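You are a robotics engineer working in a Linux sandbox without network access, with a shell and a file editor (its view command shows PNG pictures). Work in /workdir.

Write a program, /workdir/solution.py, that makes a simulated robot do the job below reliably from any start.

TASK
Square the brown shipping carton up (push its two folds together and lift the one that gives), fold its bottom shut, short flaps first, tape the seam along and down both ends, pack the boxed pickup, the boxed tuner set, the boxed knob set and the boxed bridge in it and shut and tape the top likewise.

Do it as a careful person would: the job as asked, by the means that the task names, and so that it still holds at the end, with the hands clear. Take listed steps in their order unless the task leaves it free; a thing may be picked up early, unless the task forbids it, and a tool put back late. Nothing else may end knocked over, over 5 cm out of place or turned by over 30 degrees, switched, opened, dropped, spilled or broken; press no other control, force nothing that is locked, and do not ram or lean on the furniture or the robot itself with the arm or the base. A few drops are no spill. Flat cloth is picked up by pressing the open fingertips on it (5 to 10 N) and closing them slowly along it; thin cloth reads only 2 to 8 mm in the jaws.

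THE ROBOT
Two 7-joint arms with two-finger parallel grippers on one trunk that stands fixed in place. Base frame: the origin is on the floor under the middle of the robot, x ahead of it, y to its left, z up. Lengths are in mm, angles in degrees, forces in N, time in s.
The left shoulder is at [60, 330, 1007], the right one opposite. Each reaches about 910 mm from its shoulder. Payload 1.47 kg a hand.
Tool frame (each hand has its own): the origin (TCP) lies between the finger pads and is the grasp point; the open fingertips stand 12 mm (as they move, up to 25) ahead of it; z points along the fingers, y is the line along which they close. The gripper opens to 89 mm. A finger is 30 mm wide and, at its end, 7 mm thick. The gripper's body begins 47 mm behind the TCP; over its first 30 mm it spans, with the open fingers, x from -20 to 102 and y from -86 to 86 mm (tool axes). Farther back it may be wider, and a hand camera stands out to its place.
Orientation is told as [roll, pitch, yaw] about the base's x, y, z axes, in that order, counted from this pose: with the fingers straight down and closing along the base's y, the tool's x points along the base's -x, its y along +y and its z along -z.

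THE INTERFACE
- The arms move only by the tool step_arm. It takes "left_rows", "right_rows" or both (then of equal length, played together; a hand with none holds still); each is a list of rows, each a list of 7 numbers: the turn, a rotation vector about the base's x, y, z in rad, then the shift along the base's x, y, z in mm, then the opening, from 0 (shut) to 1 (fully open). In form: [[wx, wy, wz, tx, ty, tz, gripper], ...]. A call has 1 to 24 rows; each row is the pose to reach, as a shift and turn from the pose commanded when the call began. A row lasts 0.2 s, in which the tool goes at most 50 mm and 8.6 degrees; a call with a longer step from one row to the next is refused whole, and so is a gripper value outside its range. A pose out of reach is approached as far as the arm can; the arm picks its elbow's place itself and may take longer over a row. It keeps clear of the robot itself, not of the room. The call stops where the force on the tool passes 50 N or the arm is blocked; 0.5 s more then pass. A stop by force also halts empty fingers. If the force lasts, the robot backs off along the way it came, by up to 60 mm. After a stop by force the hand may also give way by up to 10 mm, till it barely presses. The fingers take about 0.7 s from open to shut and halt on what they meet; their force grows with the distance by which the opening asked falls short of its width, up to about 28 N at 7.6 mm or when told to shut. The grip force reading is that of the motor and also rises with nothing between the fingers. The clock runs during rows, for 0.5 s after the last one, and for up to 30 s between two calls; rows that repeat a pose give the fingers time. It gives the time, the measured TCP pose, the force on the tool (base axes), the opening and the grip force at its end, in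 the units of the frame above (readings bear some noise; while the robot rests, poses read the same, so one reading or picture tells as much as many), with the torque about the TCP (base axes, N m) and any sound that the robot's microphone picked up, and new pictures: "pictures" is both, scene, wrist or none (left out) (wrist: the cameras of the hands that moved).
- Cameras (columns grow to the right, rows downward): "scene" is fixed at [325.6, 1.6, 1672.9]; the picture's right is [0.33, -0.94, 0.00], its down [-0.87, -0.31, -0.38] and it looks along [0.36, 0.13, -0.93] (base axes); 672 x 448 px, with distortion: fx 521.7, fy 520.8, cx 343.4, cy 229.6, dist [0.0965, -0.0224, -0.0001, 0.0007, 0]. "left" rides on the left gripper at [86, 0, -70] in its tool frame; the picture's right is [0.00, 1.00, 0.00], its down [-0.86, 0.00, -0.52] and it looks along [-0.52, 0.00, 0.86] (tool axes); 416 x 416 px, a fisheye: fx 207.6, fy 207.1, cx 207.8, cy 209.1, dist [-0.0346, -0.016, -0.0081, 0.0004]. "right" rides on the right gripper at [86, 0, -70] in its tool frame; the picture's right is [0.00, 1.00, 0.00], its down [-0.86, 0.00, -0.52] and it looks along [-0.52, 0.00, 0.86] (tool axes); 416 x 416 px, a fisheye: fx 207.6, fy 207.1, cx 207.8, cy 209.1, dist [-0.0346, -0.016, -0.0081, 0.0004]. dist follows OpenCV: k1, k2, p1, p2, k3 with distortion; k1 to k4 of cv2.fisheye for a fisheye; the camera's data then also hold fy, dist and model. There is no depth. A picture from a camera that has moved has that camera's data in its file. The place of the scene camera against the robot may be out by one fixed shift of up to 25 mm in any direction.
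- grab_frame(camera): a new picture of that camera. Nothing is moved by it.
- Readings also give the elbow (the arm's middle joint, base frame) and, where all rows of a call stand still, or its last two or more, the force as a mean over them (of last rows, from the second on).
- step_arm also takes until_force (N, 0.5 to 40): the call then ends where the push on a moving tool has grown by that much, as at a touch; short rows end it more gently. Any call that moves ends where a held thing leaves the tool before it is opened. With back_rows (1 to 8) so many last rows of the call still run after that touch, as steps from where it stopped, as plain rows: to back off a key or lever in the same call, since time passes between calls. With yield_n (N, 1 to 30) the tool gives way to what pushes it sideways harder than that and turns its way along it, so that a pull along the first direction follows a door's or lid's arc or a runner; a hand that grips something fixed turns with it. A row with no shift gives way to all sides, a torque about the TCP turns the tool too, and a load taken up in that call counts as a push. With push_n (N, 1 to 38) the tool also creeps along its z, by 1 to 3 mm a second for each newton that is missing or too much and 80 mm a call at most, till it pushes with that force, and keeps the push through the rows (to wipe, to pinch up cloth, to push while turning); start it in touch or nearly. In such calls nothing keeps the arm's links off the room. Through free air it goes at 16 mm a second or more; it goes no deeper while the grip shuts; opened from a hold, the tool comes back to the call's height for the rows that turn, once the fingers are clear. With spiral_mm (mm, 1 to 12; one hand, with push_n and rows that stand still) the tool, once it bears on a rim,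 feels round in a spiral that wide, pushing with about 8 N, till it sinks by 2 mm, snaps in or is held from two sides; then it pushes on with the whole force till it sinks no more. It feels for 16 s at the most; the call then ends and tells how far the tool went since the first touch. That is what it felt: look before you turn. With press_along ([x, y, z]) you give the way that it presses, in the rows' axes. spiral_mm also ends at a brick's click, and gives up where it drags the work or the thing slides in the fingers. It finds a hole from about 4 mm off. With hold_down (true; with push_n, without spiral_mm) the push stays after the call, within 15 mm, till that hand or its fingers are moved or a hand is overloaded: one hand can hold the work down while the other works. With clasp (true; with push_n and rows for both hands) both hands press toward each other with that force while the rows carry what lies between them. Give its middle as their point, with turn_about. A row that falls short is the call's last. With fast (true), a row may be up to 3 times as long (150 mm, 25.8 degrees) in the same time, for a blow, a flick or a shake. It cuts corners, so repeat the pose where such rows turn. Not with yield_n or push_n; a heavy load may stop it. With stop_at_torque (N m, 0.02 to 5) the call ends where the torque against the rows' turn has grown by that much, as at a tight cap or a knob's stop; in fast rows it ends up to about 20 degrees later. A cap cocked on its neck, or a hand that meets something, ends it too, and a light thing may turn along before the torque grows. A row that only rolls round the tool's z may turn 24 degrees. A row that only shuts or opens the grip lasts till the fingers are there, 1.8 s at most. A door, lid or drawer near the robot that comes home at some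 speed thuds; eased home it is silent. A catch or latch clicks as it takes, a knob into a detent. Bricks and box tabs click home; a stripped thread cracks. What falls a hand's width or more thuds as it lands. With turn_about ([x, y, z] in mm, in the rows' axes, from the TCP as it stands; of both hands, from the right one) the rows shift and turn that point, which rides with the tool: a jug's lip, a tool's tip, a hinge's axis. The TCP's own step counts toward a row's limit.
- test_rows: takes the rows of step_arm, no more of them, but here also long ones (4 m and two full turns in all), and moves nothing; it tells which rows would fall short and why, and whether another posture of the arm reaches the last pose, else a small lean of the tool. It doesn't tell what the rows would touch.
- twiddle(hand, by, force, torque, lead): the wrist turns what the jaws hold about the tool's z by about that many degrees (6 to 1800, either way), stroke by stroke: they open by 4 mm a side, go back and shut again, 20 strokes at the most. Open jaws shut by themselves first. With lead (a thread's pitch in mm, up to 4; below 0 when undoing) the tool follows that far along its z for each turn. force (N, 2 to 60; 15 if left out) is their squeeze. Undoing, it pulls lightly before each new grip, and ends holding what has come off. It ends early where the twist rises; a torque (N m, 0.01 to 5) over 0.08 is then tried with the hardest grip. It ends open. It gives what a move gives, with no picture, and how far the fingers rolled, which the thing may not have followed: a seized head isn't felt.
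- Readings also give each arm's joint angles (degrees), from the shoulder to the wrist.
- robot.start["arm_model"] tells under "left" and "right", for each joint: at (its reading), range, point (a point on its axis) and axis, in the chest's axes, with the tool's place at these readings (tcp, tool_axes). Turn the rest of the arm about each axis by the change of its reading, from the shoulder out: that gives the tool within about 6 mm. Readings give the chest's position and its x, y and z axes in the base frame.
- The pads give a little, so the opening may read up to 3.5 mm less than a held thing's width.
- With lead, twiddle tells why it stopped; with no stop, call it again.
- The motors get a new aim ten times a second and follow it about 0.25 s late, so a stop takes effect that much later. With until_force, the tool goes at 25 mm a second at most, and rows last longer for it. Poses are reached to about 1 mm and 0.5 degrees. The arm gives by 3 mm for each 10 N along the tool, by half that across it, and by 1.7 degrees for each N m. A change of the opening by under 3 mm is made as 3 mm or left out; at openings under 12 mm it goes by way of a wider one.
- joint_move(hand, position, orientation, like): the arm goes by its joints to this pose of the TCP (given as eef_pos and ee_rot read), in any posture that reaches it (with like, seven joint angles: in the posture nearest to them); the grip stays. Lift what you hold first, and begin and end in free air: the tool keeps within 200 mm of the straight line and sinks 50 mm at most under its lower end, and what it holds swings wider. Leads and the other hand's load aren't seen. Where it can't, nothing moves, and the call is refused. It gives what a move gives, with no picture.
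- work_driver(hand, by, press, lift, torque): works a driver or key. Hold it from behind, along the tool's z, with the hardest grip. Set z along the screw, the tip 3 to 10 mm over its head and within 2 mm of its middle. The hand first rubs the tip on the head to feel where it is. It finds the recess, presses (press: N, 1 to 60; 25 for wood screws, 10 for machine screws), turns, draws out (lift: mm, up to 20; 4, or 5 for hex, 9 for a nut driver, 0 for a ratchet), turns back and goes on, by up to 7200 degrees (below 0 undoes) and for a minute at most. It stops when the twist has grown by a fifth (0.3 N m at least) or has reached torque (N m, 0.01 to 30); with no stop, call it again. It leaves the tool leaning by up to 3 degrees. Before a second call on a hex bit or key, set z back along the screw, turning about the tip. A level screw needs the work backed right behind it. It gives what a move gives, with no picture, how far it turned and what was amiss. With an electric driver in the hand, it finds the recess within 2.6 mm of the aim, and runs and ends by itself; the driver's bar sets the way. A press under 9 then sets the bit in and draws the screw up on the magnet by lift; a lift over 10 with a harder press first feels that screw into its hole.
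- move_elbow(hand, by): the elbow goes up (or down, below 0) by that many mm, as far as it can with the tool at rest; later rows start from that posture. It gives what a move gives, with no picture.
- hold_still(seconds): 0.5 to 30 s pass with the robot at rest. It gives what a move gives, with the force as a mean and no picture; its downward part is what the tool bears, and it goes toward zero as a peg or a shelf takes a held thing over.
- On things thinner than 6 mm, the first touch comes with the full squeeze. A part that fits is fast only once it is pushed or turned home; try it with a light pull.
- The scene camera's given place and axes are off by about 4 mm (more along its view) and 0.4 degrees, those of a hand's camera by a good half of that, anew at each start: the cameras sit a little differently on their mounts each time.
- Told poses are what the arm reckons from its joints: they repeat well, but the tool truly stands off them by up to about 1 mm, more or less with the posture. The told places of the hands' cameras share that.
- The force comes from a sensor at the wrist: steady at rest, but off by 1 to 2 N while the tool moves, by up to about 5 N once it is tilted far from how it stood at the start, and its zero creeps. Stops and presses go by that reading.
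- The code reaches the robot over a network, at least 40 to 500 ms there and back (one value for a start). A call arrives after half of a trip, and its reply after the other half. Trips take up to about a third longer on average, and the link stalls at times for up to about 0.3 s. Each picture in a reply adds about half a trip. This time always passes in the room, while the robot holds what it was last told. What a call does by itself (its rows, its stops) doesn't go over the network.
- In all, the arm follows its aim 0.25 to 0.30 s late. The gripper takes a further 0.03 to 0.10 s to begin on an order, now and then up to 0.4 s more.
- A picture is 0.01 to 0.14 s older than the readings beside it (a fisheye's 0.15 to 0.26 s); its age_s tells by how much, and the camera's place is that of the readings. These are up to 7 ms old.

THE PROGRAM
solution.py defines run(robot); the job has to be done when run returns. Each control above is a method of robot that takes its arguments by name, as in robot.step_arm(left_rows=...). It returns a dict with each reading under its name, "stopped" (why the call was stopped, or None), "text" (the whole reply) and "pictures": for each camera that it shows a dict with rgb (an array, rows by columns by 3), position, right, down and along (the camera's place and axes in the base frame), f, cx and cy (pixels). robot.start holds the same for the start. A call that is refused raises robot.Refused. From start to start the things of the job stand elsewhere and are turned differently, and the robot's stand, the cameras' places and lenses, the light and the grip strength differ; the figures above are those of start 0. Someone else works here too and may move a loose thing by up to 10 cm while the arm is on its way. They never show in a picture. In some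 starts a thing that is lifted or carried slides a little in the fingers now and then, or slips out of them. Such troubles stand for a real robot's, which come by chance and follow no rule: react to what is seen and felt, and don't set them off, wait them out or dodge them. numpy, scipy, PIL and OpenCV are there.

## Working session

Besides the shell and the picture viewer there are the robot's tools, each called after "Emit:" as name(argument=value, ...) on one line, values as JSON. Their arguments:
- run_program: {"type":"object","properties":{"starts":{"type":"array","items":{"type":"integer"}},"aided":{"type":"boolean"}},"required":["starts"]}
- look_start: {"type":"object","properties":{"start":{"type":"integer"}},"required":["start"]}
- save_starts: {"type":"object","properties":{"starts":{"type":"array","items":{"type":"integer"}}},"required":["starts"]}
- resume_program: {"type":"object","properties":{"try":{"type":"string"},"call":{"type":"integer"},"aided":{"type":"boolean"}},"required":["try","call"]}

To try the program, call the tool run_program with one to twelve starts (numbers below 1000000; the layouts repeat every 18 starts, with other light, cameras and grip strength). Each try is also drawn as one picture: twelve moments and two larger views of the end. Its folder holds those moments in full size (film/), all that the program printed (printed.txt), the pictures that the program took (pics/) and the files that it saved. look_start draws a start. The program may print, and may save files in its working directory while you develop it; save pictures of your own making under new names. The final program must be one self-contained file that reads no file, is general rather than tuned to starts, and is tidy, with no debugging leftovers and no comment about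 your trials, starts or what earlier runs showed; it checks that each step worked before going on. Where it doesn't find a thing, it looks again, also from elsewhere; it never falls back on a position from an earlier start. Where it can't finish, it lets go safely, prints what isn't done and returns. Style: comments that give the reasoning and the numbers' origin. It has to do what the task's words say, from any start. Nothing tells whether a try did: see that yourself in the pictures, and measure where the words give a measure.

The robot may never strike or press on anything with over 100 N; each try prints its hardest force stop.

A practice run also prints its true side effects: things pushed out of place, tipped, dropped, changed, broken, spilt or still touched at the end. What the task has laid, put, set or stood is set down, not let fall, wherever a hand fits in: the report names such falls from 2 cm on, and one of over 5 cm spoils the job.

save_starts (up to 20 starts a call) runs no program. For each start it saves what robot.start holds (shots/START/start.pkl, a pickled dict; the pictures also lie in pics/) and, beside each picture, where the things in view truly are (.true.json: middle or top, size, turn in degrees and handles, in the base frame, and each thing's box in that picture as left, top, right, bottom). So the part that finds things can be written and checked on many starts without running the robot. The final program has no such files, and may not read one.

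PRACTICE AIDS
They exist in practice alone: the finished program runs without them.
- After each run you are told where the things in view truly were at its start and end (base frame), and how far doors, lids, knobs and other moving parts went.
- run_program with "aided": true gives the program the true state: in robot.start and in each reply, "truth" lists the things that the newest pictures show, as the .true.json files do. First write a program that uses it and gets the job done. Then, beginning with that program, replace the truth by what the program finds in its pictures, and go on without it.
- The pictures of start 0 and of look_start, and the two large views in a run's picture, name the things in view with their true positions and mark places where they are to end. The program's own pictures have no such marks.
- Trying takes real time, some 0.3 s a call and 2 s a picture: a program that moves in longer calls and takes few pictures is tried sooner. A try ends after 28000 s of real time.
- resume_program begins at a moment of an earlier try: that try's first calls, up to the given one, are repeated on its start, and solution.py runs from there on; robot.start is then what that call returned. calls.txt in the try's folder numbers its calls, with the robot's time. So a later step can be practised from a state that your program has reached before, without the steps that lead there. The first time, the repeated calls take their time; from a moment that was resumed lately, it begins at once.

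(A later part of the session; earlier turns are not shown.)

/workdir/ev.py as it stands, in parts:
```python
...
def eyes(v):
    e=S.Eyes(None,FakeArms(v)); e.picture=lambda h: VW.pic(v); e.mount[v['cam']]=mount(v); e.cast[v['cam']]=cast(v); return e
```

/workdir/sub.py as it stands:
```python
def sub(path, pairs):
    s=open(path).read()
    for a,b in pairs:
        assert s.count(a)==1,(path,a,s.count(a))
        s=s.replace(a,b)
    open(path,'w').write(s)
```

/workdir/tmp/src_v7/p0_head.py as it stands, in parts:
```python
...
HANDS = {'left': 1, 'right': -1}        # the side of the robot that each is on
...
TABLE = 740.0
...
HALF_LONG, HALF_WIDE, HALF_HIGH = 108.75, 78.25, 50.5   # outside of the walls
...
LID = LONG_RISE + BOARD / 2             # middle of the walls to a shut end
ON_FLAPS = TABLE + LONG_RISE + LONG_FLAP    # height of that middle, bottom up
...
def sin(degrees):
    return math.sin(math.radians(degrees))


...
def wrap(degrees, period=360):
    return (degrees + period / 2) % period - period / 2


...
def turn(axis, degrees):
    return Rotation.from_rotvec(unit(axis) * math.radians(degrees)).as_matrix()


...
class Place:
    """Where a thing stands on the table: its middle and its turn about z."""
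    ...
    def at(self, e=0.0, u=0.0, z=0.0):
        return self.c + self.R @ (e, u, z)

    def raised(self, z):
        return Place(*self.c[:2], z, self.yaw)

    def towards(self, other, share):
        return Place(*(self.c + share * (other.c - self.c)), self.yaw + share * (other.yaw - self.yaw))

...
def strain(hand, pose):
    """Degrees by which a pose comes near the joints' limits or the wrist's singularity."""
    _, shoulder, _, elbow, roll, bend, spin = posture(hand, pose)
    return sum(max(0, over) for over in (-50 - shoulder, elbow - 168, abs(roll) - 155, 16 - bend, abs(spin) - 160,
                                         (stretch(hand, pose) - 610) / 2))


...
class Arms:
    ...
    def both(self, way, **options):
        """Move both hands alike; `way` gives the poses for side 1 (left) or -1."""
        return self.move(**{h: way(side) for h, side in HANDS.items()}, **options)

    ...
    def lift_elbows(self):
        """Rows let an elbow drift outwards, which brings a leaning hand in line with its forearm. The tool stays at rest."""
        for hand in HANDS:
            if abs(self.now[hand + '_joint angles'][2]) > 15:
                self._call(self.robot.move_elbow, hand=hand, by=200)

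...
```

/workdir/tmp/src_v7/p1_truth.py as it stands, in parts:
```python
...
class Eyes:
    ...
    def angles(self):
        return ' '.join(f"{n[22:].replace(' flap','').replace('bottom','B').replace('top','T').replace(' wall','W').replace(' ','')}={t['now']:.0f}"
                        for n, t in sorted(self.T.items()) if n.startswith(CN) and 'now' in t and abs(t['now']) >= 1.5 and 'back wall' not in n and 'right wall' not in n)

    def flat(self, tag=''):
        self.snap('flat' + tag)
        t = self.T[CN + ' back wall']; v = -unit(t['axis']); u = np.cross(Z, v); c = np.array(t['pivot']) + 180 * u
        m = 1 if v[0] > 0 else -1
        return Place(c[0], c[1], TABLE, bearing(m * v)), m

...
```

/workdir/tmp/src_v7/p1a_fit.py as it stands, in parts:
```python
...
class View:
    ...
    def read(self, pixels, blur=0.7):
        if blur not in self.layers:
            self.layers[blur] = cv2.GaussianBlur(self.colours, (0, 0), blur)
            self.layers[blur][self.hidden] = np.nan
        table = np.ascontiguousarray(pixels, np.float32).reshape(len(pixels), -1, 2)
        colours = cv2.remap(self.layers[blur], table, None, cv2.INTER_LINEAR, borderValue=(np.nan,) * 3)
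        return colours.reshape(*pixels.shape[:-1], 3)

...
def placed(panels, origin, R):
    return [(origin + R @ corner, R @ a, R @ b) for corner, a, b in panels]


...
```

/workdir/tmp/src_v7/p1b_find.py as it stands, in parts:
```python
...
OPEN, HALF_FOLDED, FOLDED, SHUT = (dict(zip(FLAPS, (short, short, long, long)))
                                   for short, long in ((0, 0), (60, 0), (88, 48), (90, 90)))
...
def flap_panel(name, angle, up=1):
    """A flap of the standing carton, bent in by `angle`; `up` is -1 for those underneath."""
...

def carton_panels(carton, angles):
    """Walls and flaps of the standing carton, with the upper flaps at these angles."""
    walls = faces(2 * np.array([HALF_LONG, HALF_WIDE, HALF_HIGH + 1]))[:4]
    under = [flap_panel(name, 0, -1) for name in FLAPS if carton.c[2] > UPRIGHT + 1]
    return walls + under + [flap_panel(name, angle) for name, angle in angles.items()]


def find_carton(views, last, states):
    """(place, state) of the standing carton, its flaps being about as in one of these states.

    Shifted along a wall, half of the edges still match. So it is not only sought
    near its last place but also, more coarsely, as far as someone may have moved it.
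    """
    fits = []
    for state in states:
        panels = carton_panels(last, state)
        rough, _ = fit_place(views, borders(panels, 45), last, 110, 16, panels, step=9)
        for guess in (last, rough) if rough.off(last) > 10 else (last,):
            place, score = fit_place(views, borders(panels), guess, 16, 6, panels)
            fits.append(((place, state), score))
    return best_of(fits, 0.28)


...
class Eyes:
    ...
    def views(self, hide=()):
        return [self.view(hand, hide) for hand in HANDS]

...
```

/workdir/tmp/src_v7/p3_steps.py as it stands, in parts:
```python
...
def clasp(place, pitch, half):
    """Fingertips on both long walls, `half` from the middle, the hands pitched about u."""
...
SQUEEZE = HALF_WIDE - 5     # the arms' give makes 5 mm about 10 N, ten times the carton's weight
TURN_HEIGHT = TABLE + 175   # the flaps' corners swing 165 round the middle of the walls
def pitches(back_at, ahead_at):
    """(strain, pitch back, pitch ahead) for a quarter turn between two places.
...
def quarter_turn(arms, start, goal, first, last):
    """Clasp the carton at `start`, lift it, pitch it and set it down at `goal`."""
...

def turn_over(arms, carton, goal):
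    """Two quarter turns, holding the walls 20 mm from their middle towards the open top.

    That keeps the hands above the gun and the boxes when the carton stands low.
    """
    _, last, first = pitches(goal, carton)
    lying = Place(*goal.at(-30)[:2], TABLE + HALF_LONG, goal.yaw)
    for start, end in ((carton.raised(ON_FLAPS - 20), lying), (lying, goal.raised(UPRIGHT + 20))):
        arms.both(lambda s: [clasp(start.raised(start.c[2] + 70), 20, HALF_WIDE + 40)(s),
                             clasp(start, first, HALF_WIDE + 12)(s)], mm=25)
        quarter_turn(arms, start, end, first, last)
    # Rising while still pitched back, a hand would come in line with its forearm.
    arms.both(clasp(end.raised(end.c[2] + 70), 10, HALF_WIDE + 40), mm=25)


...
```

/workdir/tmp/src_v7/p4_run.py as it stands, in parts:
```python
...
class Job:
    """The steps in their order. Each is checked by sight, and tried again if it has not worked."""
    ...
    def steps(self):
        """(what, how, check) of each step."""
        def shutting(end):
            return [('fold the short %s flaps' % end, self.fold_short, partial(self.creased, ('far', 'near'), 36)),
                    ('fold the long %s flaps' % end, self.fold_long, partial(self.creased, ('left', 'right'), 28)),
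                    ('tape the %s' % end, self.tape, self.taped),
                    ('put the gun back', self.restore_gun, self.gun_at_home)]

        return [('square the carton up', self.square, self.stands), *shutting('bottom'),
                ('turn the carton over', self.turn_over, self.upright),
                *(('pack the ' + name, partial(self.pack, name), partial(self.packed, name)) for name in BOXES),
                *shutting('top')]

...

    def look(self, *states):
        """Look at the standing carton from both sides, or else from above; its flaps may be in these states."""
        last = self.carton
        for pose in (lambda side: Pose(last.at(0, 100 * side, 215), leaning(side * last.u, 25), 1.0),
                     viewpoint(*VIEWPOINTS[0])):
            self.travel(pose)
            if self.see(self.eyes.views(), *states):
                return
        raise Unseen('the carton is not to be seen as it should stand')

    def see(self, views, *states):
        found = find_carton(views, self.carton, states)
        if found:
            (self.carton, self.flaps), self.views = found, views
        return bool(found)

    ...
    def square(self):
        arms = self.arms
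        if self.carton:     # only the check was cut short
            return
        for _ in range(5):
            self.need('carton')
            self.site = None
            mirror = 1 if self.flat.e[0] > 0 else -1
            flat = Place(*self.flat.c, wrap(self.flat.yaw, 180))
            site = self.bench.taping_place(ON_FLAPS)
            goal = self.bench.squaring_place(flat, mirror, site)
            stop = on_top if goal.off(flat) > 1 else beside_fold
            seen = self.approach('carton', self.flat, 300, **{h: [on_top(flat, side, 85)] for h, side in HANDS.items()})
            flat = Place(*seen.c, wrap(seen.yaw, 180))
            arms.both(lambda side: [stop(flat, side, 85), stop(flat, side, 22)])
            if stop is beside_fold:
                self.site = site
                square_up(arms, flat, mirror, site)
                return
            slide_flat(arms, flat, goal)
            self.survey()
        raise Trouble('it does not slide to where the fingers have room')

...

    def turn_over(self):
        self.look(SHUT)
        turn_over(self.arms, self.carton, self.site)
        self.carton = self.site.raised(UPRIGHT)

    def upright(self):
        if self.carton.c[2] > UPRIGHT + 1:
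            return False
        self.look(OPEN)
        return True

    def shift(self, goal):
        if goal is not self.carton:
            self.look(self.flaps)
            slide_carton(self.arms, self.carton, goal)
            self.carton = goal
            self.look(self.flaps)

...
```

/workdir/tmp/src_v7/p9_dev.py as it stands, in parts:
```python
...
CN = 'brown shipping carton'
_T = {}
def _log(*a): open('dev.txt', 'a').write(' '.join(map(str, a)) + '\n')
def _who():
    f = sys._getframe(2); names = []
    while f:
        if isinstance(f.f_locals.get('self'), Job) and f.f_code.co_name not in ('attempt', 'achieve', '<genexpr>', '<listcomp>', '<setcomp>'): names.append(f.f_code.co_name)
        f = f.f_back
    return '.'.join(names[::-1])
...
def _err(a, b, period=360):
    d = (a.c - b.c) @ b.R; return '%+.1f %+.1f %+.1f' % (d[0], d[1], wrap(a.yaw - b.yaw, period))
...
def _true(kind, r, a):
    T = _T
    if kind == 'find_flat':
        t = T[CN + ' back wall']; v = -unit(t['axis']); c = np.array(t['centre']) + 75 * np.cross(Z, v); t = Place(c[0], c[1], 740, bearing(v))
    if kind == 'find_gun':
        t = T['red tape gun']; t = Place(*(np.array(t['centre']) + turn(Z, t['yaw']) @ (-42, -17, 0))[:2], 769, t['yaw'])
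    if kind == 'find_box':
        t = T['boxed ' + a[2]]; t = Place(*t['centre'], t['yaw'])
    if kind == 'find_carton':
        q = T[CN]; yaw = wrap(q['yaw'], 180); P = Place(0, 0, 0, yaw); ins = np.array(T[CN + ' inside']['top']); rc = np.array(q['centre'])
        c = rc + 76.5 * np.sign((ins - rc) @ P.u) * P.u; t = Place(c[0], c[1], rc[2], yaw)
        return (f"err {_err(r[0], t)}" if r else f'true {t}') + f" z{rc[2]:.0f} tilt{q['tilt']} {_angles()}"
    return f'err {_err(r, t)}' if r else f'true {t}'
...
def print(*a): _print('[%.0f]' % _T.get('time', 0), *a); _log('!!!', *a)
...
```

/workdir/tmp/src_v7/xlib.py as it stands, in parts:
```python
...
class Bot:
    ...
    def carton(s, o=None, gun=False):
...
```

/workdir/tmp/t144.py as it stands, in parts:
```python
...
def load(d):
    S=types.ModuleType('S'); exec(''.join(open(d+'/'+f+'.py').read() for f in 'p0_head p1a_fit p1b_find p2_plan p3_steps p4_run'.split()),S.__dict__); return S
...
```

```bash
cd /workdir && cp tmp/final_v7.py solution.py && grep -n "pitches\|lying_place\|ON_FLAPS\|UPRIGHT" src/p*.py && sed -n '/^def faces/,/^def fit(/p' src/p1a_fit.py && sed -n '/def taping_place/,/def packing_place/p' src/p2_plan.py && sed -n '/^def over/,/^$/p' src/p*.py
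```

```text
src/p0_head.py:32:ON_FLAPS = TABLE + LONG_RISE + LONG_FLAP    # height of that middle, bottom up
src/p0_head.py:33:UPRIGHT = TABLE + LID                       # and standing on the taped bottom
src/p1b_find.py:81:    under = [flap_panel(name, 0, -1) for name in FLAPS if carton.c[2] > UPRIGHT + 1]
src/p2_plan.py:88:            return 0.3 * (total + pitches(*(lying_place(place, mirror), goal)[::mirror])[0])
src/p2_plan.py:118:                cost, back, _ = pitches(place, place)
src/p2_plan.py:119:                total += cost + self.tightness(*map(clasp(place.raised(UPRIGHT + 20), back, HALF_WIDE + 25), (1, -1)))
src/p2_plan.py:133:        free = (place for place in sorted(self.standing_places(UPRIGHT), key=cost)
src/p3_steps.py:61:def pitches(back_at, ahead_at):
src/p3_steps.py:73:def lying_place(flat, mirror):
src/p3_steps.py:165:    lying = lying_place(flat, mirror)
src/p3_steps.py:166:    first, last = pitches(*(lying, goal)[::mirror])[1:][::mirror]
src/p3_steps.py:178:    _, last, first = pitches(goal, carton)
src/p3_steps.py:180:    for start, end in ((carton.raised(ON_FLAPS - 20), lying), (lying, goal.raised(UPRIGHT + 20))):
src/p3_steps.py:497:CEILING = UPRIGHT + SHORT_RISE - BOARD / 2      # the underside of the shut short flaps
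src/p3_steps.py:554:    return shifted(seat, (UPRIGHT + LONG_RISE + LONG_FLAP + 12 - level) * Z)
src/p4_run.py:95:        height = (self.carton.c[2] if self.carton else ON_FLAPS) + LONG_RISE + LONG_FLAP + 40
src/p4_run.py:220:            site = self.bench.taping_place(ON_FLAPS)
src/p4_run.py:246:        if self.carton.c[2] < ON_FLAPS - 1:
src/p4_run.py:247:            self.site = self.bench.taping_place(UPRIGHT, self.carton)
src/p4_run.py:266:        self.carton = self.site.raised(UPRIGHT)
src/p4_run.py:269:        if self.carton.c[2] > UPRIGHT + 1:
src/p9_res.py:5:    job.carton = job.site = Place(426, 116, UPRIGHT, -3)
def faces(size):
    """The panels of a block round the origin."""
    sides = np.diag(np.array(size, float))
    return [(-sides.sum(axis=0) / 2 + far * sides[k], sides[k - 1], sides[k - 2]) for k in range(3) for far in (0, 1)]


def placed(panels, origin, R):
    return [(origin + R @ corner, R @ a, R @ b) for corner, a, b in panels]


def carried(strokes, frame, changes):
    """Strokes given in a frame (origin, axes), for each of several shifts and turns in its own axes."""
    turns = frame[1] @ Rotation.from_rotvec(np.radians(changes[:, 3:6])).as_matrix()
    moved = (strokes.reshape(-1, 3) @ turns.transpose(0, 2, 1)).reshape(-1, *strokes.shape)
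    return moved + (frame[0] + changes[:, :3] @ frame[1].T)[:, None, None]


def fit(views, strokes, frame, reach, panels=(), step=4.0):
    def taping_place(self, z, now=None):
        """Where the gun reaches both ends of the carton; it stays where it is `now` if that will do."""
        gun, boxes = gun_outline(self.gun), self.box_outlines()

        def crowding(place):
            total = max(0, 95 - place.gap(gun, HALF_LONG, HALF_WIDE))
            for box in boxes:
                gap = place.gap(box, HALF_LONG, HALF_WIDE)
                total += max(0, 30 - gap) + 0.05 * max(0, 75 - gap)
            total += max(0, self.front + HALF_LONG - place.c[0]) + max(0, 255 - self.before_leaflet(place.raised(TABLE).c))
            total += max(0, place.c[1] + 60 - self.left) - 4 * (place is now)
            return total + 0.01 * abs(place.c[1] - 30) + 0.01 * abs(place.c[0] - 500) + 0.1 * abs(place.yaw + 6)

        def awkwardness(place):
            rollers = ((HALF_LONG + 25, LID + 12, FAR_PITCH), (-HALF_LONG - 12, LID + 12, NEAR_PITCH),
                       (-HALF_LONG - 12, LID - 50, NEAR_PITCH), (-HALF_LONG - 32, LID + 50, 55))
            total = sum(strain('right', gun_pose(place.at(e, 0, up), place.e, pitch)) for e, up, pitch in rollers) / 2
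            total += strain('left', holding_pose(place, 50))
            if self.boxes:
                cost, back, _ = pitches(place, place)
                total += cost + self.tightness(*map(clasp(place.raised(UPRIGHT + 20), back, HALF_WIDE + 25), (1, -1)))
                total += sum(strain(hand, packing_pose(place)) for hand in HANDS)
            return 0.3 * total

        return cheapest(self.standing_places(z) + ([now] if now else []), crowding, awkwardness)

    def packing_place(self, name, carton):
def over(hand, pose, height=CARRY_HEIGHT):
    return within_reach(hand, shifted(pose, (height - pose.p[2]) * Z))
```

```bash
cd /workdir && ./py tmp/audit.py 097 >/dev/null; ./py -c "
from PIL import Image
w=Image.open('tmp/a.png'); print(w.size)
w.resize((w.size[0]*3//4,w.size[1]*3//4)).save('tmp/a1.png')"
```

```text
(1610, 2760)
```

View /workdir/tmp/a1.png

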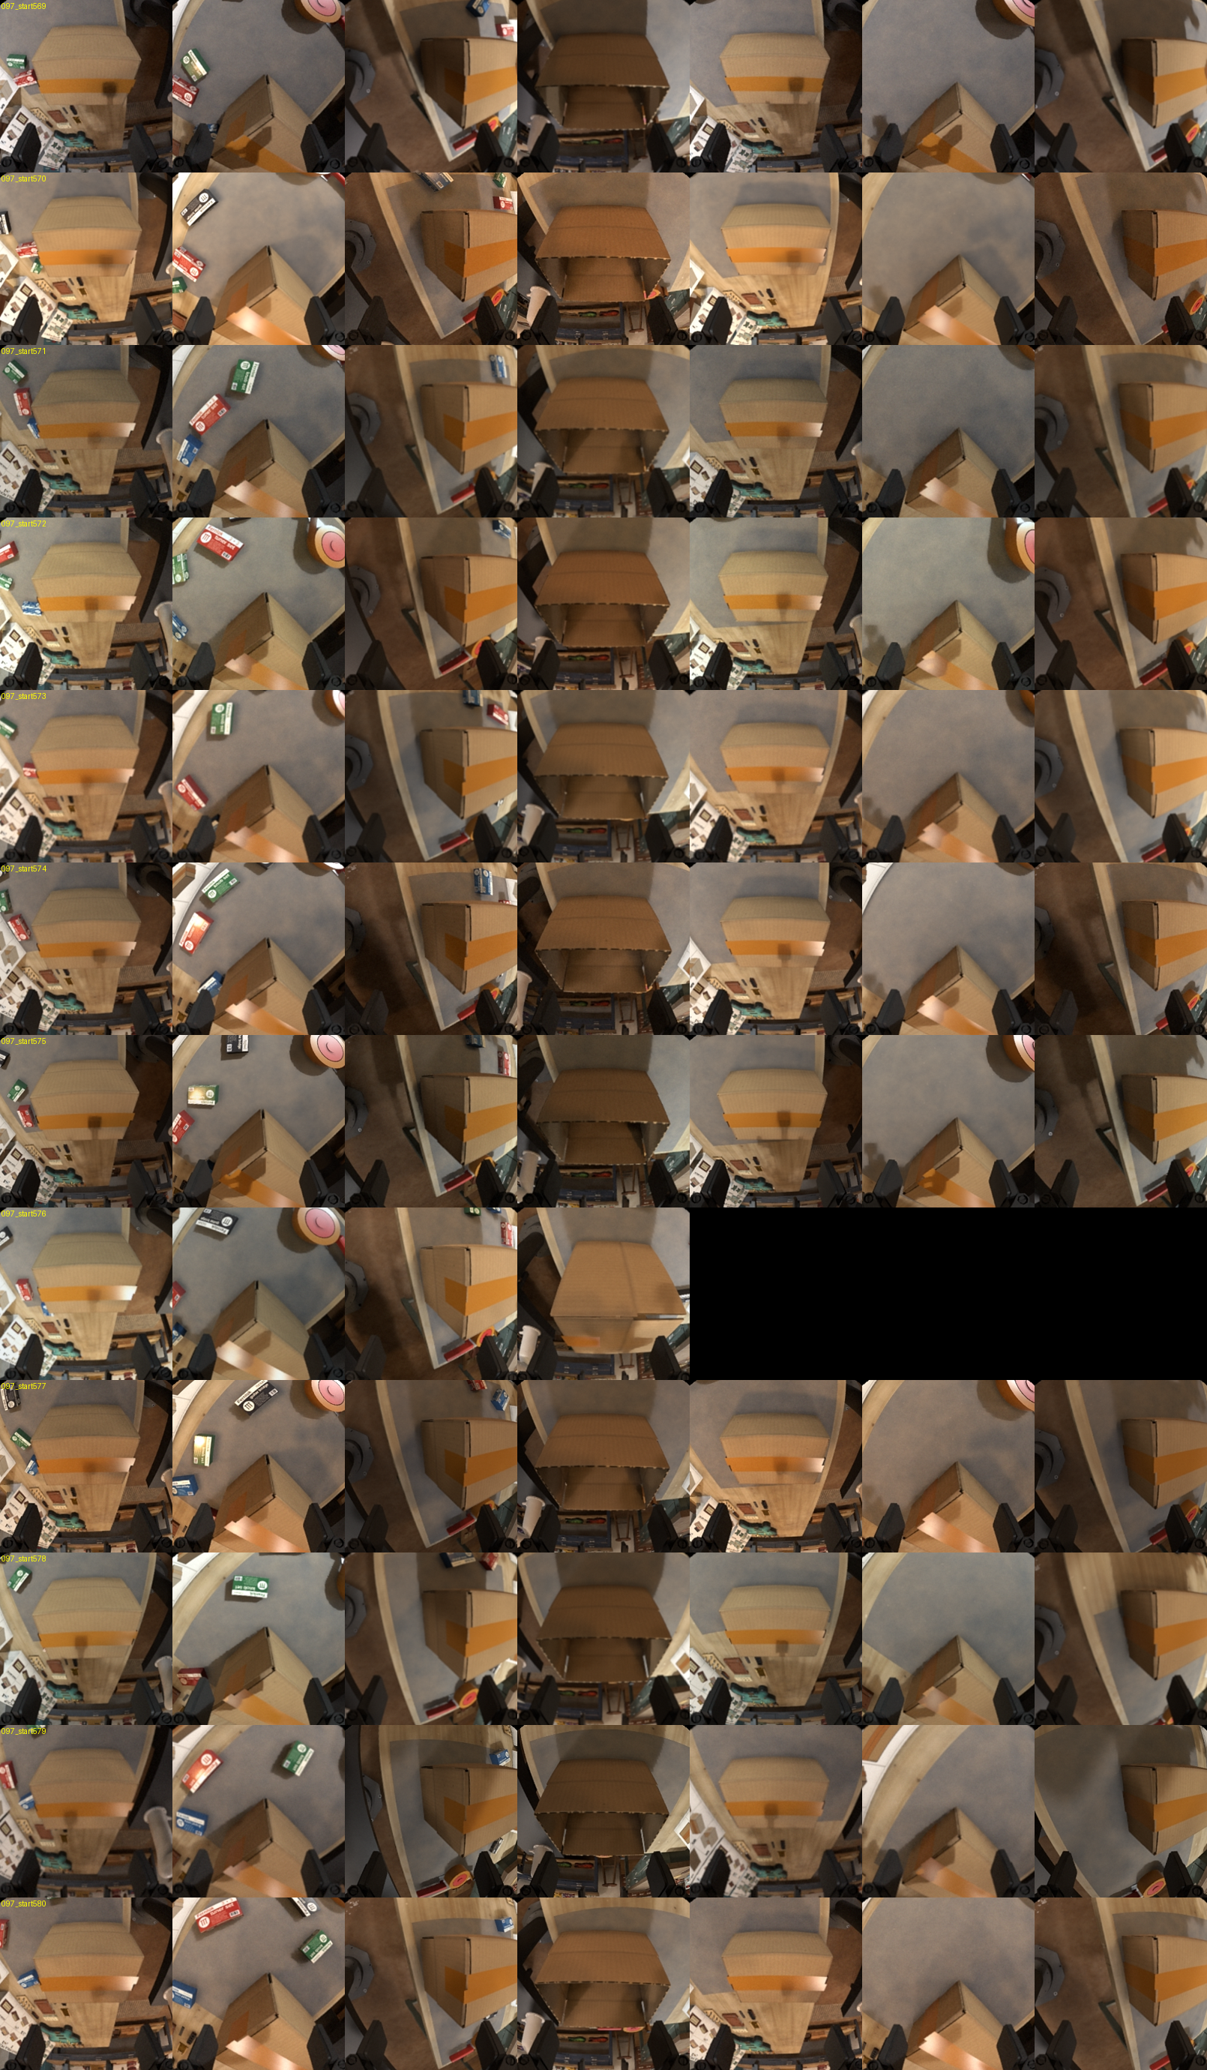

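```bash
cd /workdir && cat > tmp/e200.py <<'EOF'
from sub import sub
sub('src/p0_head.py', [("""UPRIGHT = TABLE + LID                       # and standing on the taped bottom
""", """ON_END = TABLE + HALF_LONG                  # lying on a short wall
UPRIGHT = TABLE + LID                       # and standing on the taped bottom
""")])
sub('src/p1b_find.py', [('''    """Walls and flaps of the standing carton, with the upper flaps at these angles."""
''', '''    """Walls and flaps of the carton, with the upper flaps at these angles. Lying on an end, it has those nearest."""
'''),
('''    return walls + under + [flap_panel(name, angle) for name, angle in angles.items()]
''', '''    upper = [flap_panel(name, angle) for name, angle in angles.items()]
    return placed(walls + under + upper, 0, turn(Y, -90 * lies(carton)))
'''),
('''def carton_panels(carton, angles):
''', '''def lies(carton):
    return abs(carton.c[2] - ON_END) < 1


def carton_panels(carton, angles):
'''),
('''def find_carton(views, last, states):
    """(place, state) of the standing carton, its flaps being about as in one of these states.
''', '''def find_carton(views, guesses):
    """The opened carton's place and the state of its flaps, which are about as in one of the guesses.
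'''),
('''    for state in states:
        panels''', '''    for last, state in guesses:
        panels''')])
sub('src/p3_steps.py', [('''def turn_over(arms, carton, goal):
    """Two quarter turns, holding the walls 20 mm from their middle towards the open top.

    That keeps the hands above the gun and the boxes when the carton stands low.
    """
    _, last, first = pitches(goal, carton)
    lying = Place(*goal.at(-30)[:2], TABLE + HALF_LONG, goal.yaw)
    for start, end in ((carton.raised(ON_FLAPS - 20), lying), (lying, goal.raised(UPRIGHT + 20))):
        arms.both(lambda s: [clasp(start.raised(start.c[2] + 70), 20, HALF_WIDE + 40)(s),
                             clasp(start, first, HALF_WIDE + 12)(s)], mm=25)
        quarter_turn(arms, start, end, first, last)
    # Rising while still pitched back, a hand would come in line with its forearm.
    arms.both(clasp(end.raised(end.c[2] + 70), 10, HALF_WIDE + 40), mm=25)
''', '''def tip_over(arms, start, goal, way):
    """Come down to the resting carton and give it a quarter turn, ahead if `way` is 1 and else back."""
    first, last = pitches(*(start, goal)[::way])[1:][::way]
    arms.both(lambda s: [clasp(start.raised(start.c[2] + 70), 20, HALF_WIDE + 40)(s),
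                         clasp(start, first, HALF_WIDE + 12)(s)], mm=25)
    quarter_turn(arms, start, goal, first, last)
    # Rising while still pitched back, a hand would come in line with its forearm.
    arms.both(clasp(goal.raised(goal.c[2] + 70), 10, HALF_WIDE + 40), mm=25)


def near_top(carton):
    """The place 20 mm from the carton's middle towards its open top.

    Clasped there, it keeps the hands above the gun and the boxes when it stands low.
    """
    return Place(*carton.c + 20 * (carton.e if lies(carton) else Z if carton.c[2] < ON_END else -Z), carton.yaw)
''')])
sub('src/p4_run.py', [('''                ('turn the carton over', self.turn_over, self.upright),
''', '''                ('tip the carton on to an end', partial(self.tip, ON_END, -50), partial(self.tipped, ON_END)),
                ('stand it on its bottom', partial(self.tip, UPRIGHT, 0), partial(self.tipped, UPRIGHT)),
'''),
('''    def look(self, *states):
        """Look at the standing carton from both sides, or else from above; its flaps may be in these states."""
''', '''    def look(self, *states, heights=()):
        """Look at the carton from both sides, or else from above.

        Its flaps may be in any of these states. If it may have turned, `heights` gives that of its middle for each.
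        """
'''),
('''            if self.see(self.eyes.views(), *states):
''', '''            if self.see(self.eyes.views(), *states, heights=heights):
'''),
('''    def see(self, views, *states):
        found = find_carton(views, self.carton, states)
''', '''    def see(self, views, *states, heights=()):
        found = find_carton(views, zip(map(self.carton.raised, heights or itertools.repeat(self.carton.c[2])), states))
'''),
('''    def turn_over(self):
        self.look(SHUT)
        turn_over(self.arms, self.carton, self.site)
        self.carton = self.site.raised(UPRIGHT)

    def upright(self):
        if self.carton.c[2] > UPRIGHT + 1:
            return False
        self.look(OPEN)
        return True
''', '''    def tip(self, height, ahead):
        """Half of the turning over, which brings the carton's middle to this height and so far along its site."""
        if not self.tipped(height):
            goal = Place(*self.site.at(ahead)[:2], height, self.site.yaw)
            tip_over(self.arms, near_top(self.carton), near_top(goal), -1)
            self.carton = goal

    def tipped(self, height):
        """A carton that slips on the way may come to rest in any of the three ways."""
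        self.look(SHUT, SHUT, OPEN, heights=(ON_FLAPS, ON_END, UPRIGHT))
        return self.carton.c[2] < height + 1
''')])
EOF
./py tmp/e200.py && ./mka.sh && cat > tmp/t200.py <<'EOF'
import sys; sys.path.insert(0,'/workdir')
from solution import *
for x,y,yaw in [(548,25,-8),(555,62,-7),(503,43,-4),(535,-78,1),(505,70,-6),(503,38,-7),(550,-51,-7),(484,-20,-13),(462,70,-6),(415,116,-3),(494,52,-7)]:
    site=Place(x,y,ON_FLAPS,yaw); ly=Place(*site.at(-50)[:2],ON_END,yaw); up=site.raised(UPRIGHT)
    def cost(back,a,b):
        return sum(strain(h, clasp(p, pi, SQUEEZE)(s)) for h,s in HANDS.items() for p,pi in ((a,back),(b,back+90)))
    old=pitches(site,site)
    a=pitches(near_top(ly),near_top(site)); b=pitches(near_top(up),near_top(ly))
    print((x,y,yaw),'old',old[1],round(cost(old[1],near_top(ly),near_top(site)),1),round(cost(old[1],near_top(up),near_top(ly)),1),'new',a[1],round(a[0],1),b[1],round(b[0],1))
EOF
./py tmp/t200.py
```

```text
built
(548, 25, -8) old -50 0 0 new -50 0.2 -40 0.1
(555, 62, -7) old -50 0 0 new -50 0.2 -40 0.1
(503, 43, -4) old -25 0 0 new -25 0.0 -25 0.0
(535, -78, 1) old -35 0 0 new -35 0.1 -25 0.0
(505, 70, -6) old -30 0 0 new -30 0.1 -25 0.0
(503, 38, -7) old -30 0 0 new -30 0.1 -25 0.0
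(550, -51, -7) old -50 0 0 new -50 0.2 -40 0.1
(484, -20, -13) old -35 0 0 new -35 0.1 -25 0.0
(462, 70, -6) old -25 0 0 new -25 0.0 -25 0.0
(415, 116, -3) old -25 0 0 new -25 0.0 -25 0.0
(494, 52, -7) old -25 0 0 new -25 0.0 -25 0.0
```

```bash
cd /workdir && cat > tmp/e201.py <<'EOF'
from sub import sub
s=open('src/p4_run.py').read()
a=s.index("    def tip(self, height, ahead):"); b=s.index("    def shift(self, goal):")
s=s[:a]+'''    def turn_over(self):
        """Two quarter turns, with a look before each."""
        for _ in range(2):
            if self.upright():
                return
            ahead, height = (0, UPRIGHT) if lies(self.carton) else (-50, ON_END)
            goal = Place(*self.site.at(ahead)[:2], height, self.site.yaw)
            tip_over(self.arms, near_top(self.carton), near_top(goal), -1)
            self.carton = goal

    def upright(self):
        """A carton that slips while it is turned may come to rest in any of the three ways."""
        self.look(SHUT, SHUT, OPEN, heights=(ON_FLAPS, ON_END, UPRIGHT))
        return self.carton.c[2] < UPRIGHT + 1

'''+s[b:]
open('src/p4_run.py','w').write(s)
sub('src/p4_run.py', [('''                ('tip the carton on to an end', partial(self.tip, ON_END, -50), partial(self.tipped, ON_END)),
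                ('stand it on its bottom', partial(self.tip, UPRIGHT, 0), partial(self.tipped, UPRIGHT)),
''','''                ('turn the carton over', self.turn_over, self.upright),
'''),
('''        if self.carton:     # only the check was cut short
            return
''','''        if self.carton:     # it is a tube already
            if lies(self.carton):
                tip_over(arms, self.carton, self.site, 1 if self.flat.e[0] > 0 else -1)
            return
'''),
('''            self.look(OPEN)
        except Unseen:
            self.carton = None
            raise
        return True
''','''            self.look(OPEN, OPEN, heights=(ON_FLAPS, ON_END))
        except Unseen:
            self.carton = None
            raise
        return not lies(self.carton)
''')])
sub('src/p9_dev.py', [('''        q = T[CN]; yaw = wrap(q['yaw'], 180); P = Place(0, 0, 0, yaw); ins = np.array(T[CN + ' inside']['top']); rc = np.array(q['centre'])
        c = rc + 76.5 * np.sign((ins - rc) @ P.u) * P.u; t = Place(c[0], c[1], rc[2], yaw)
        return (f"err {_err(r[0], t)}" if r else f'true {t}')''', '''        q = T[CN]; rc = np.array(q['centre']); bw = np.array(T[CN + ' back wall']['centre']); c = (rc + bw) / 2
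        yaw = wrap(q['yaw'], 180); yaw = wrap(yaw, 90) if abs(rc[2] - ON_END) < 12 else yaw; t = Place(c[0], c[1], rc[2], yaw)
        if abs(rc[2] - ON_END) >= 12 and CN + ' inside' in T:
            P = Place(0, 0, 0, yaw); ins = np.array(T[CN + ' inside']['top']); c = rc + 76.5 * np.sign((ins - rc) @ P.u) * P.u; t = Place(c[0], c[1], rc[2], yaw)
        return (f"seen z{r[0].c[2]:.0f} err {_err(r[0], t)}" if r else f'true {t}')''')])
EOF
./py tmp/e201.py && cat > src/p9_drop.py <<'EOF'


# ---- dev only: the hands open for a moment in the quarter turns, to practise what follows
_n = [0]
def quarter_turn(arms, start, goal, first, last):
    def through(steps, **speed):
        arms.both(lambda s: [clasp(*step)(s) for step in steps], **speed)
    h = int(abs(arms.robot.start['left_eef_pos'][0] * 10)); _n[0] += 1
    who = _who() or ''
    key = (who.split('.')[0], round(start.c[2] / 4))
    drop = key not in _T and (who.startswith('turn') or (h % 2 == 0 and _n[0] == 1))
    _T[key] = {}
    k0 = (2, 5, 8, 11)[(h // 2 + _n[0]) % 4]
    arms.lift_elbows()
    through([(start, first, SQUEEZE)], mm=4)
    arms.clasping = True
    carried = [(start.towards(goal, k / 15).raised(TURN_HEIGHT + 30 * sin(12 * k)), first + (last - first) * k / 15, SQUEEZE) for k in range(16)]
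    if drop:
        _log('#### drop', who, k0)
        through(carried[:k0 + 1], mm=20)
        through([(*carried[k0][:2], HALF_WIDE + 1)] * 3, mm=20)
        carried = carried[k0:]
    through(carried + [(goal.raised(goal.c[2] + 12), last, SQUEEZE)], mm=20)
    down = goal.raised(goal.c[2] - 3)
    through([(down, last, SQUEEZE)], mm=4)
    arms.clasping = False
    through([(down, last, HALF_WIDE + 6), (down, last, HALF_WIDE + 25)], mm=7)
def _angles():
    return ' '.join(f"{n[22:].replace(' flap','').replace('bottom','B').replace('top','T').replace(' wall','W').replace(' ','')}={t['now']:.0f}"
                    for n, t in sorted((n, t) for n, t in _T.items() if isinstance(n, str)) if n.startswith(CN) and 'now' in t and abs(t['now']) >= 1.5 and 'back wall' not in n and 'right wall' not in n)
_steps = Job.steps
Job.steps = lambda self: _steps(self)[:6]
EOF
./mka.sh src/p9_dev.py src/p9_drop.py && for n in 0 1 2 3 4 5 6 7 8 9 10 11 12 13 14 15 16 17; do ls -d shots/$((216+n)) >/dev/null 2>&1 && ./py -c "
import pickle;s=pickle.load(open('shots/$((216+n))/start.pkl','rb'));h=int(abs(s['left_eef_pos'][0]*10));print($n,h,h%2==0,[(2,5,8,11)[(h//2+k)%4] for k in (1,2,3)])"; done
```

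```text
built
0 3848 True [5, 8, 11]
1 3975 False [2, 5, 8]
2 4861 False [11, 2, 5]
3 3817 False [5, 8, 11]
4 4268 True [11, 2, 5]
5 4421 False [11, 2, 5]
6 5986 True [8, 11, 2]
7 3675 False [8, 11, 2]
8 4559 False [2, 5, 8]
9 4136 True [5, 8, 11]
10 4191 False [2, 5, 8]
11 4394 True [8, 11, 2]
12 4652 True [11, 2, 5]
13 4045 False [11, 2, 5]
14 3701 False [11, 2, 5]
15 4273 False [5, 8, 11]
16 4553 False [5, 8, 11]
17 4951 False [2, 5, 8]
```

Emit:
run_program(starts=[216,217,218,219,220,222,223,224,225,227], aided=true)

```text
start 216: the program ran to its end; ended at 453 s after 235 calls; force stops 0; side effects: none; picture: runs/100_start216/film.png
truly, at the start (base frame, mm): brown shipping carton middle [615.0, 120.0, 742.0], turned -90.0 degrees; boxed pickup middle [758.0, 323.0, 758.0], turned 79.0 degrees; brown shipping carton inside top [570.0, 120.0, 818.0], turned -90.0 degrees; boxed tuner set middle [822.0, 186.0, 757.0], turned -99.0 degrees; boxed knob set middle [638.0, 279.0, 755.0], turned 81.0 degrees; boxed bridge middle [824.0, -74.0, 754.0], turned 12.0 degrees; brown shipping carton back bottom flap middle [526.0, -30.0, 751.0], turned to 0.0 degrees (shut 90.0, open 0.0); brown shipping carton left bottom flap middle [530.0, 150.0, 748.0], turned to 0.0 degrees (shut 90.0, open 0.0); brown shipping carton front bottom flap middle [526.0, 120.0, 742.0], turned to 0.0 degrees (shut 90.0, open 0.0); brown shipping carton back wall middle [615.0, -30.0, 751.0], turned to 178.0 degrees (shut 90.0, open 0.0); brown shipping carton left wall middle [615.0, 150.0, 748.0], turned to 2.0 degrees (shut 90.0, open 0.0); red tape gun middle [613.0, -232.0, 769.0], turned 0.0 degrees; brown shipping carton back top flap middle [704.0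, -30.0, 751.0], turned to 0.0 degrees (shut 90.0, open 0.0)
truly, at the end (base frame, mm): brown shipping carton middle [484.0, 94.0, 742.0], turned -101.0 degrees; boxed pickup middle [758.0, 323.0, 758.0], turned 79.0 degrees; brown shipping carton inside top [440.0, 102.0, 818.0], turned -101.0 degrees; boxed tuner set middle [822.0, 186.0, 757.0], turned -99.0 degrees; boxed knob set middle [638.0, 279.0, 755.0], turned 81.0 degrees; boxed bridge middle [824.0, -74.0, 754.0], turned 12.0 degrees; wound copper coil middle [705.0, 500.0, 746.0], turned -90.0 degrees; red tape gun middle [613.0, -232.0, 769.0], turned 0.0 degrees; flat ceramic magnet middle [755.0, 500.0, 743.0], turned -90.0 degrees; brass baseplate middle [720.0, 630.0, 749.0], turned -90.0 degrees; brown shipping carton left top flap middle [578.0, 132.0, 800.0], turned to 0.3 degrees (shut 90.0, open 0.0); brown shipping carton left wall middle [494.0, 148.0, 800.0], turned to 47.1 degrees (shut 90.0, open 0.0); brown shipping carton left bottom flap middle [411.0, 164.0, 800.0], turned to 0.4 degrees (shut 90.0, open 0.0); brown shipping carton right top flap middle [537.0, -77.0, 798.0], turned to 0.6 degrees (shut 90.0, open 0.0); steel pole piece middle [911.0, 452.0, 756.0], turned -90.0 degrees; steel pole piece middle [911.0, 484.0, 756.0], turned -90.0 degrees
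truly, parts that move: brown shipping carton back bottom flap turns from 90 (shut) to 0 (open) degrees: 0 at the start, 0 to 1.5 on the way, 1.5 at the end; brown shipping carton left bottom flap turns from 90 (shut) to 0 (open) degrees: 0 at the start, 0 to 0.4 on the way, 0.4 at the end; brown shipping carton front bottom flap turns from 90 (shut) to 0 (open) degrees: 0 at the start, 0 to 0 on the way, 0 at the end; brown shipping carton back wall turns from 90 (shut) to 0 (open) degrees: 178 at the start, 45 to 178 on the way, 132.9 at the end; brown shipping carton left wall turns from 90 (shut) to 0 (open) degrees: 2 at the start, 2 to 135 on the way, 47.1 at the end; brown shipping carton back top flap turns from 90 (shut) to 0 (open) degrees: 0 at the start, -1.5 to 1.2 on the way, 1.1 at the end; brown shipping carton left top flap turns from 90 (shut) to 0 (open) degrees: 0 at the start, 0 to 0.3 on the way, 0.3 at the end; brown shipping carton front top flap turns from 90 (shut) to 0 (open) degrees: 0 at the start, 0 to 0.1 on the way, 0 at the end
[108] Trying to square the carton up: the carton is not to be seen as it should stand.
[140] Trying to square the carton up: not to be seen: carton.
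[181] Trying to square the carton up: the carton is not to be seen as it should stand.
[200] Trying to square the carton up: the left hand fell short of its pose.
[200] Letting go: the left hand fell short of its pose.
[200] Letting go: the left hand fell short of its pose.
[200] Letting go: the left hand fell short of its pose.
[274] Trying to square the carton up: not to be seen: carton.
[309] Trying to square the carton up: not to be seen: carton.
[344] Trying to square the carton up: not to be seen: carton.
[370] Trying to square the carton up: the carton is no longer where it was.
[406] Trying to square the carton up: the left hand fell short of its pose.
[406] Letting go: the right hand fell short of its pose.
[452] Stopped: eight tries to square the carton up failed. Not done: square the carton up; fold the short bottom flaps; fold the long bottom flaps; tape the bottom; put the gun back; turn the carton over.

start 217: the program ran to its end; ended at 327 s after 177 calls; force stops 0; side effects: none; picture: runs/100_start217/film.png
truly, at the start (base frame, mm): boxed pickup middle [736.0, 195.0, 758.0], turned -135.0 degrees; brown shipping carton inside top [492.0, 23.0, 818.0], turned -114.0 degrees; boxed tuner set middle [604.0, 268.0, 757.0], turned -77.0 degrees; boxed knob set middle [732.0, 52.0, 755.0], turned 118.0 degrees; boxed bridge middle [710.0, -127.0, 754.0], turned -95.0 degrees; brown shipping carton back wall middle [471.0, -132.0, 751.0], turned to 178.0 degrees (shut 90.0, open 0.0); brown shipping carton back bottom flap middle [390.0, -95.0, 751.0], turned to 0.0 degrees (shut 90.0, open 0.0); brown shipping carton back top flap middle [552.0, -168.0, 751.0], turned to 0.0 degrees (shut 90.0, open 0.0); red tape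 gun middle [578.0, -278.0, 769.0], turned 1.0 degrees; brown shipping carton front bottom flap middle [452.0, 42.0, 742.0], turned to 0.0 degrees (shut 90.0, open 0.0); brown shipping carton left wall middle [545.0, 32.0, 748.0], turned to 2.0 degrees (shut 90.0, open 0.0); brown shipping carton left bottom flap middle [468.0, 67.0, 748.0], turned to 0.0 degrees (shut 90.0, open 0.0); brown shipping carton front top flap middle [614.0, -32.0, 742.0], turned to 0.0 degrees (shut 90.0, open 0.0); brown shipping carton left top flap middle [622.0, -3.0, 748.0], turned to 0.0 degrees (shut 90.0, open 0.0); wound copper coil middle [605.0, 450.0, 746.0], turned -90.0 degrees
truly, at the end (base frame, mm): brown shipping carton middle [507.0, 117.0, 792.0], turned -7.0 degrees; boxed pickup middle [736.0, 195.0, 758.0], turned -135.0 degrees; brown shipping carton inside top [497.0, 40.0, 748.0], turned -7.0 degrees; boxed tuner set middle [604.0, 268.0, 757.0], turned -77.0 degrees; boxed knob set middle [732.0, 52.0, 755.0], turned 118.0 degrees; boxed bridge middle [710.0, -127.0, 754.0], turned -95.0 degrees; brown shipping carton front top flap middle [507.0, 116.0, 881.0], turned to 1.5 degrees (shut 90.0, open 0.0); brown shipping carton back top flap middle [493.0, -36.0, 881.0], turned to 0.4 degrees (shut 90.0, open 0.0); brown shipping carton left top flap middle [394.0, 53.0, 877.0], turned to 0.0 degrees (shut 90.0, open 0.0); brown shipping carton right top flap middle [605.0, 27.0, 877.0], turned to 1.3 degrees (shut 90.0, open 0.0); brown shipping carton back wall middle [493.0, -36.0, 792.0], turned to 92.2 degrees (shut 90.0, open 0.0); brown shipping carton left wall middle [394.0, 53.0, 792.0], turned to 87.8 degrees (shut 90.0, open 0.0); brown shipping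 carton right wall middle [606.0, 27.0, 792.0], turned to 87.8 degrees (shut 90.0, open 0.0); brown shipping carton front bottom flap middle [502.0, 79.0, 742.0], turned to 90.3 degrees (shut 90.0, open 0.0); brown shipping carton back bottom flap middle [498.0, 1.0, 742.0], turned to 90.2 degrees (shut 90.0, open 0.0); brown shipping carton left bottom flap middle [432.0, 50.0, 746.0], turned to 89.9 degrees (shut 90.0, open 0.0)
truly, parts that move: brown shipping carton back wall turns from 90 (shut) to 0 (open) degrees: 178 at the start, 45 to 178 on the way, 92.2 at the end; brown shipping carton back bottom flap turns from 90 (shut) to 0 (open) degrees: 0 at the start, -0.9 to 90.3 on the way, 90.2 at the end; brown shipping carton back top flap turns from 90 (shut) to 0 (open) degrees: 0 at the start, -0.8 to 1.8 on the way, 0.4 at the end; brown shipping carton front bottom flap turns from 90 (shut) to 0 (open) degrees: 0 at the start, -1.5 to 90.3 on the way, 90.3 at the end; brown shipping carton left wall turns from 90 (shut) to 0 (open) degrees: 2 at the start, 2 to 135 on the way, 87.8 at the end; brown shipping carton left bottom flap turns from 90 (shut) to 0 (open) degrees: 0 at the start, 0 to 121.8 on the way, 89.9 at the end; brown shipping carton front top flap turns from 90 (shut) to 0 (open) degrees: 0 at the start, 0 to 4.1 on the way, 1.5 at the end; brown shipping carton left top flap turns from 90 (shut) to 0 (open) degrees: 0 at the start, 0 to 0 on the way, 0 at the end

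start 218: the program ran to its end; ended at 304 s after 165 calls; force stops 0; side effects: none; picture: runs/100_start218/film.png
truly, at the start (base frame, mm): brown shipping carton middle [476.0, -118.0, 742.0], turned -82.0 degrees; boxed pickup middle [536.0, 107.0, 758.0], turned -160.0 degrees; brown shipping carton inside top [432.0, -124.0, 818.0], turned -82.0 degrees; boxed tuner set middle [686.0, 133.0, 757.0], turned -130.0 degrees; boxed knob set middle [726.0, -194.0, 755.0], turned 38.0 degrees; boxed bridge middle [756.0, -336.0, 754.0], turned -128.0 degrees; brown shipping carton back bottom flap middle [409.0, -279.0, 751.0], turned to 0.0 degrees (shut 90.0, open 0.0); brown shipping carton back wall middle [497.0, -266.0, 751.0], turned to 178.0 degrees (shut 90.0, open 0.0); red tape gun middle [528.0, -424.0, 769.0], turned -8.0 degrees; brown shipping carton back top flap middle [585.0, -254.0, 751.0], turned to 0.0 degrees (shut 90.0, open 0.0); brown shipping carton left wall middle [472.0, -88.0, 748.0], turned to 2.0 degrees (shut 90.0, open 0.0); brown shipping carton left top flap middle [556.0, -76.0, 748.0], turned to 0.0 degrees (shut 90.0, open 0.0); brown shipping carton front bottom flap middle [388.0, -130.0, 742.0], turned to 0.0 degrees (shut 90.0, open 0.0); brown shipping carton left bottom flap middle [388.0, -100.0, 748.0], turned to 0.0 degrees (shut 90.0, open 0.0); brown shipping carton front top flap middle [564.0, -106.0, 742.0], turned to 0.0 degrees (shut 90.0, open 0.0); wound copper coil middle [605.0, 300.0, 746.0], turned -90.0 degrees
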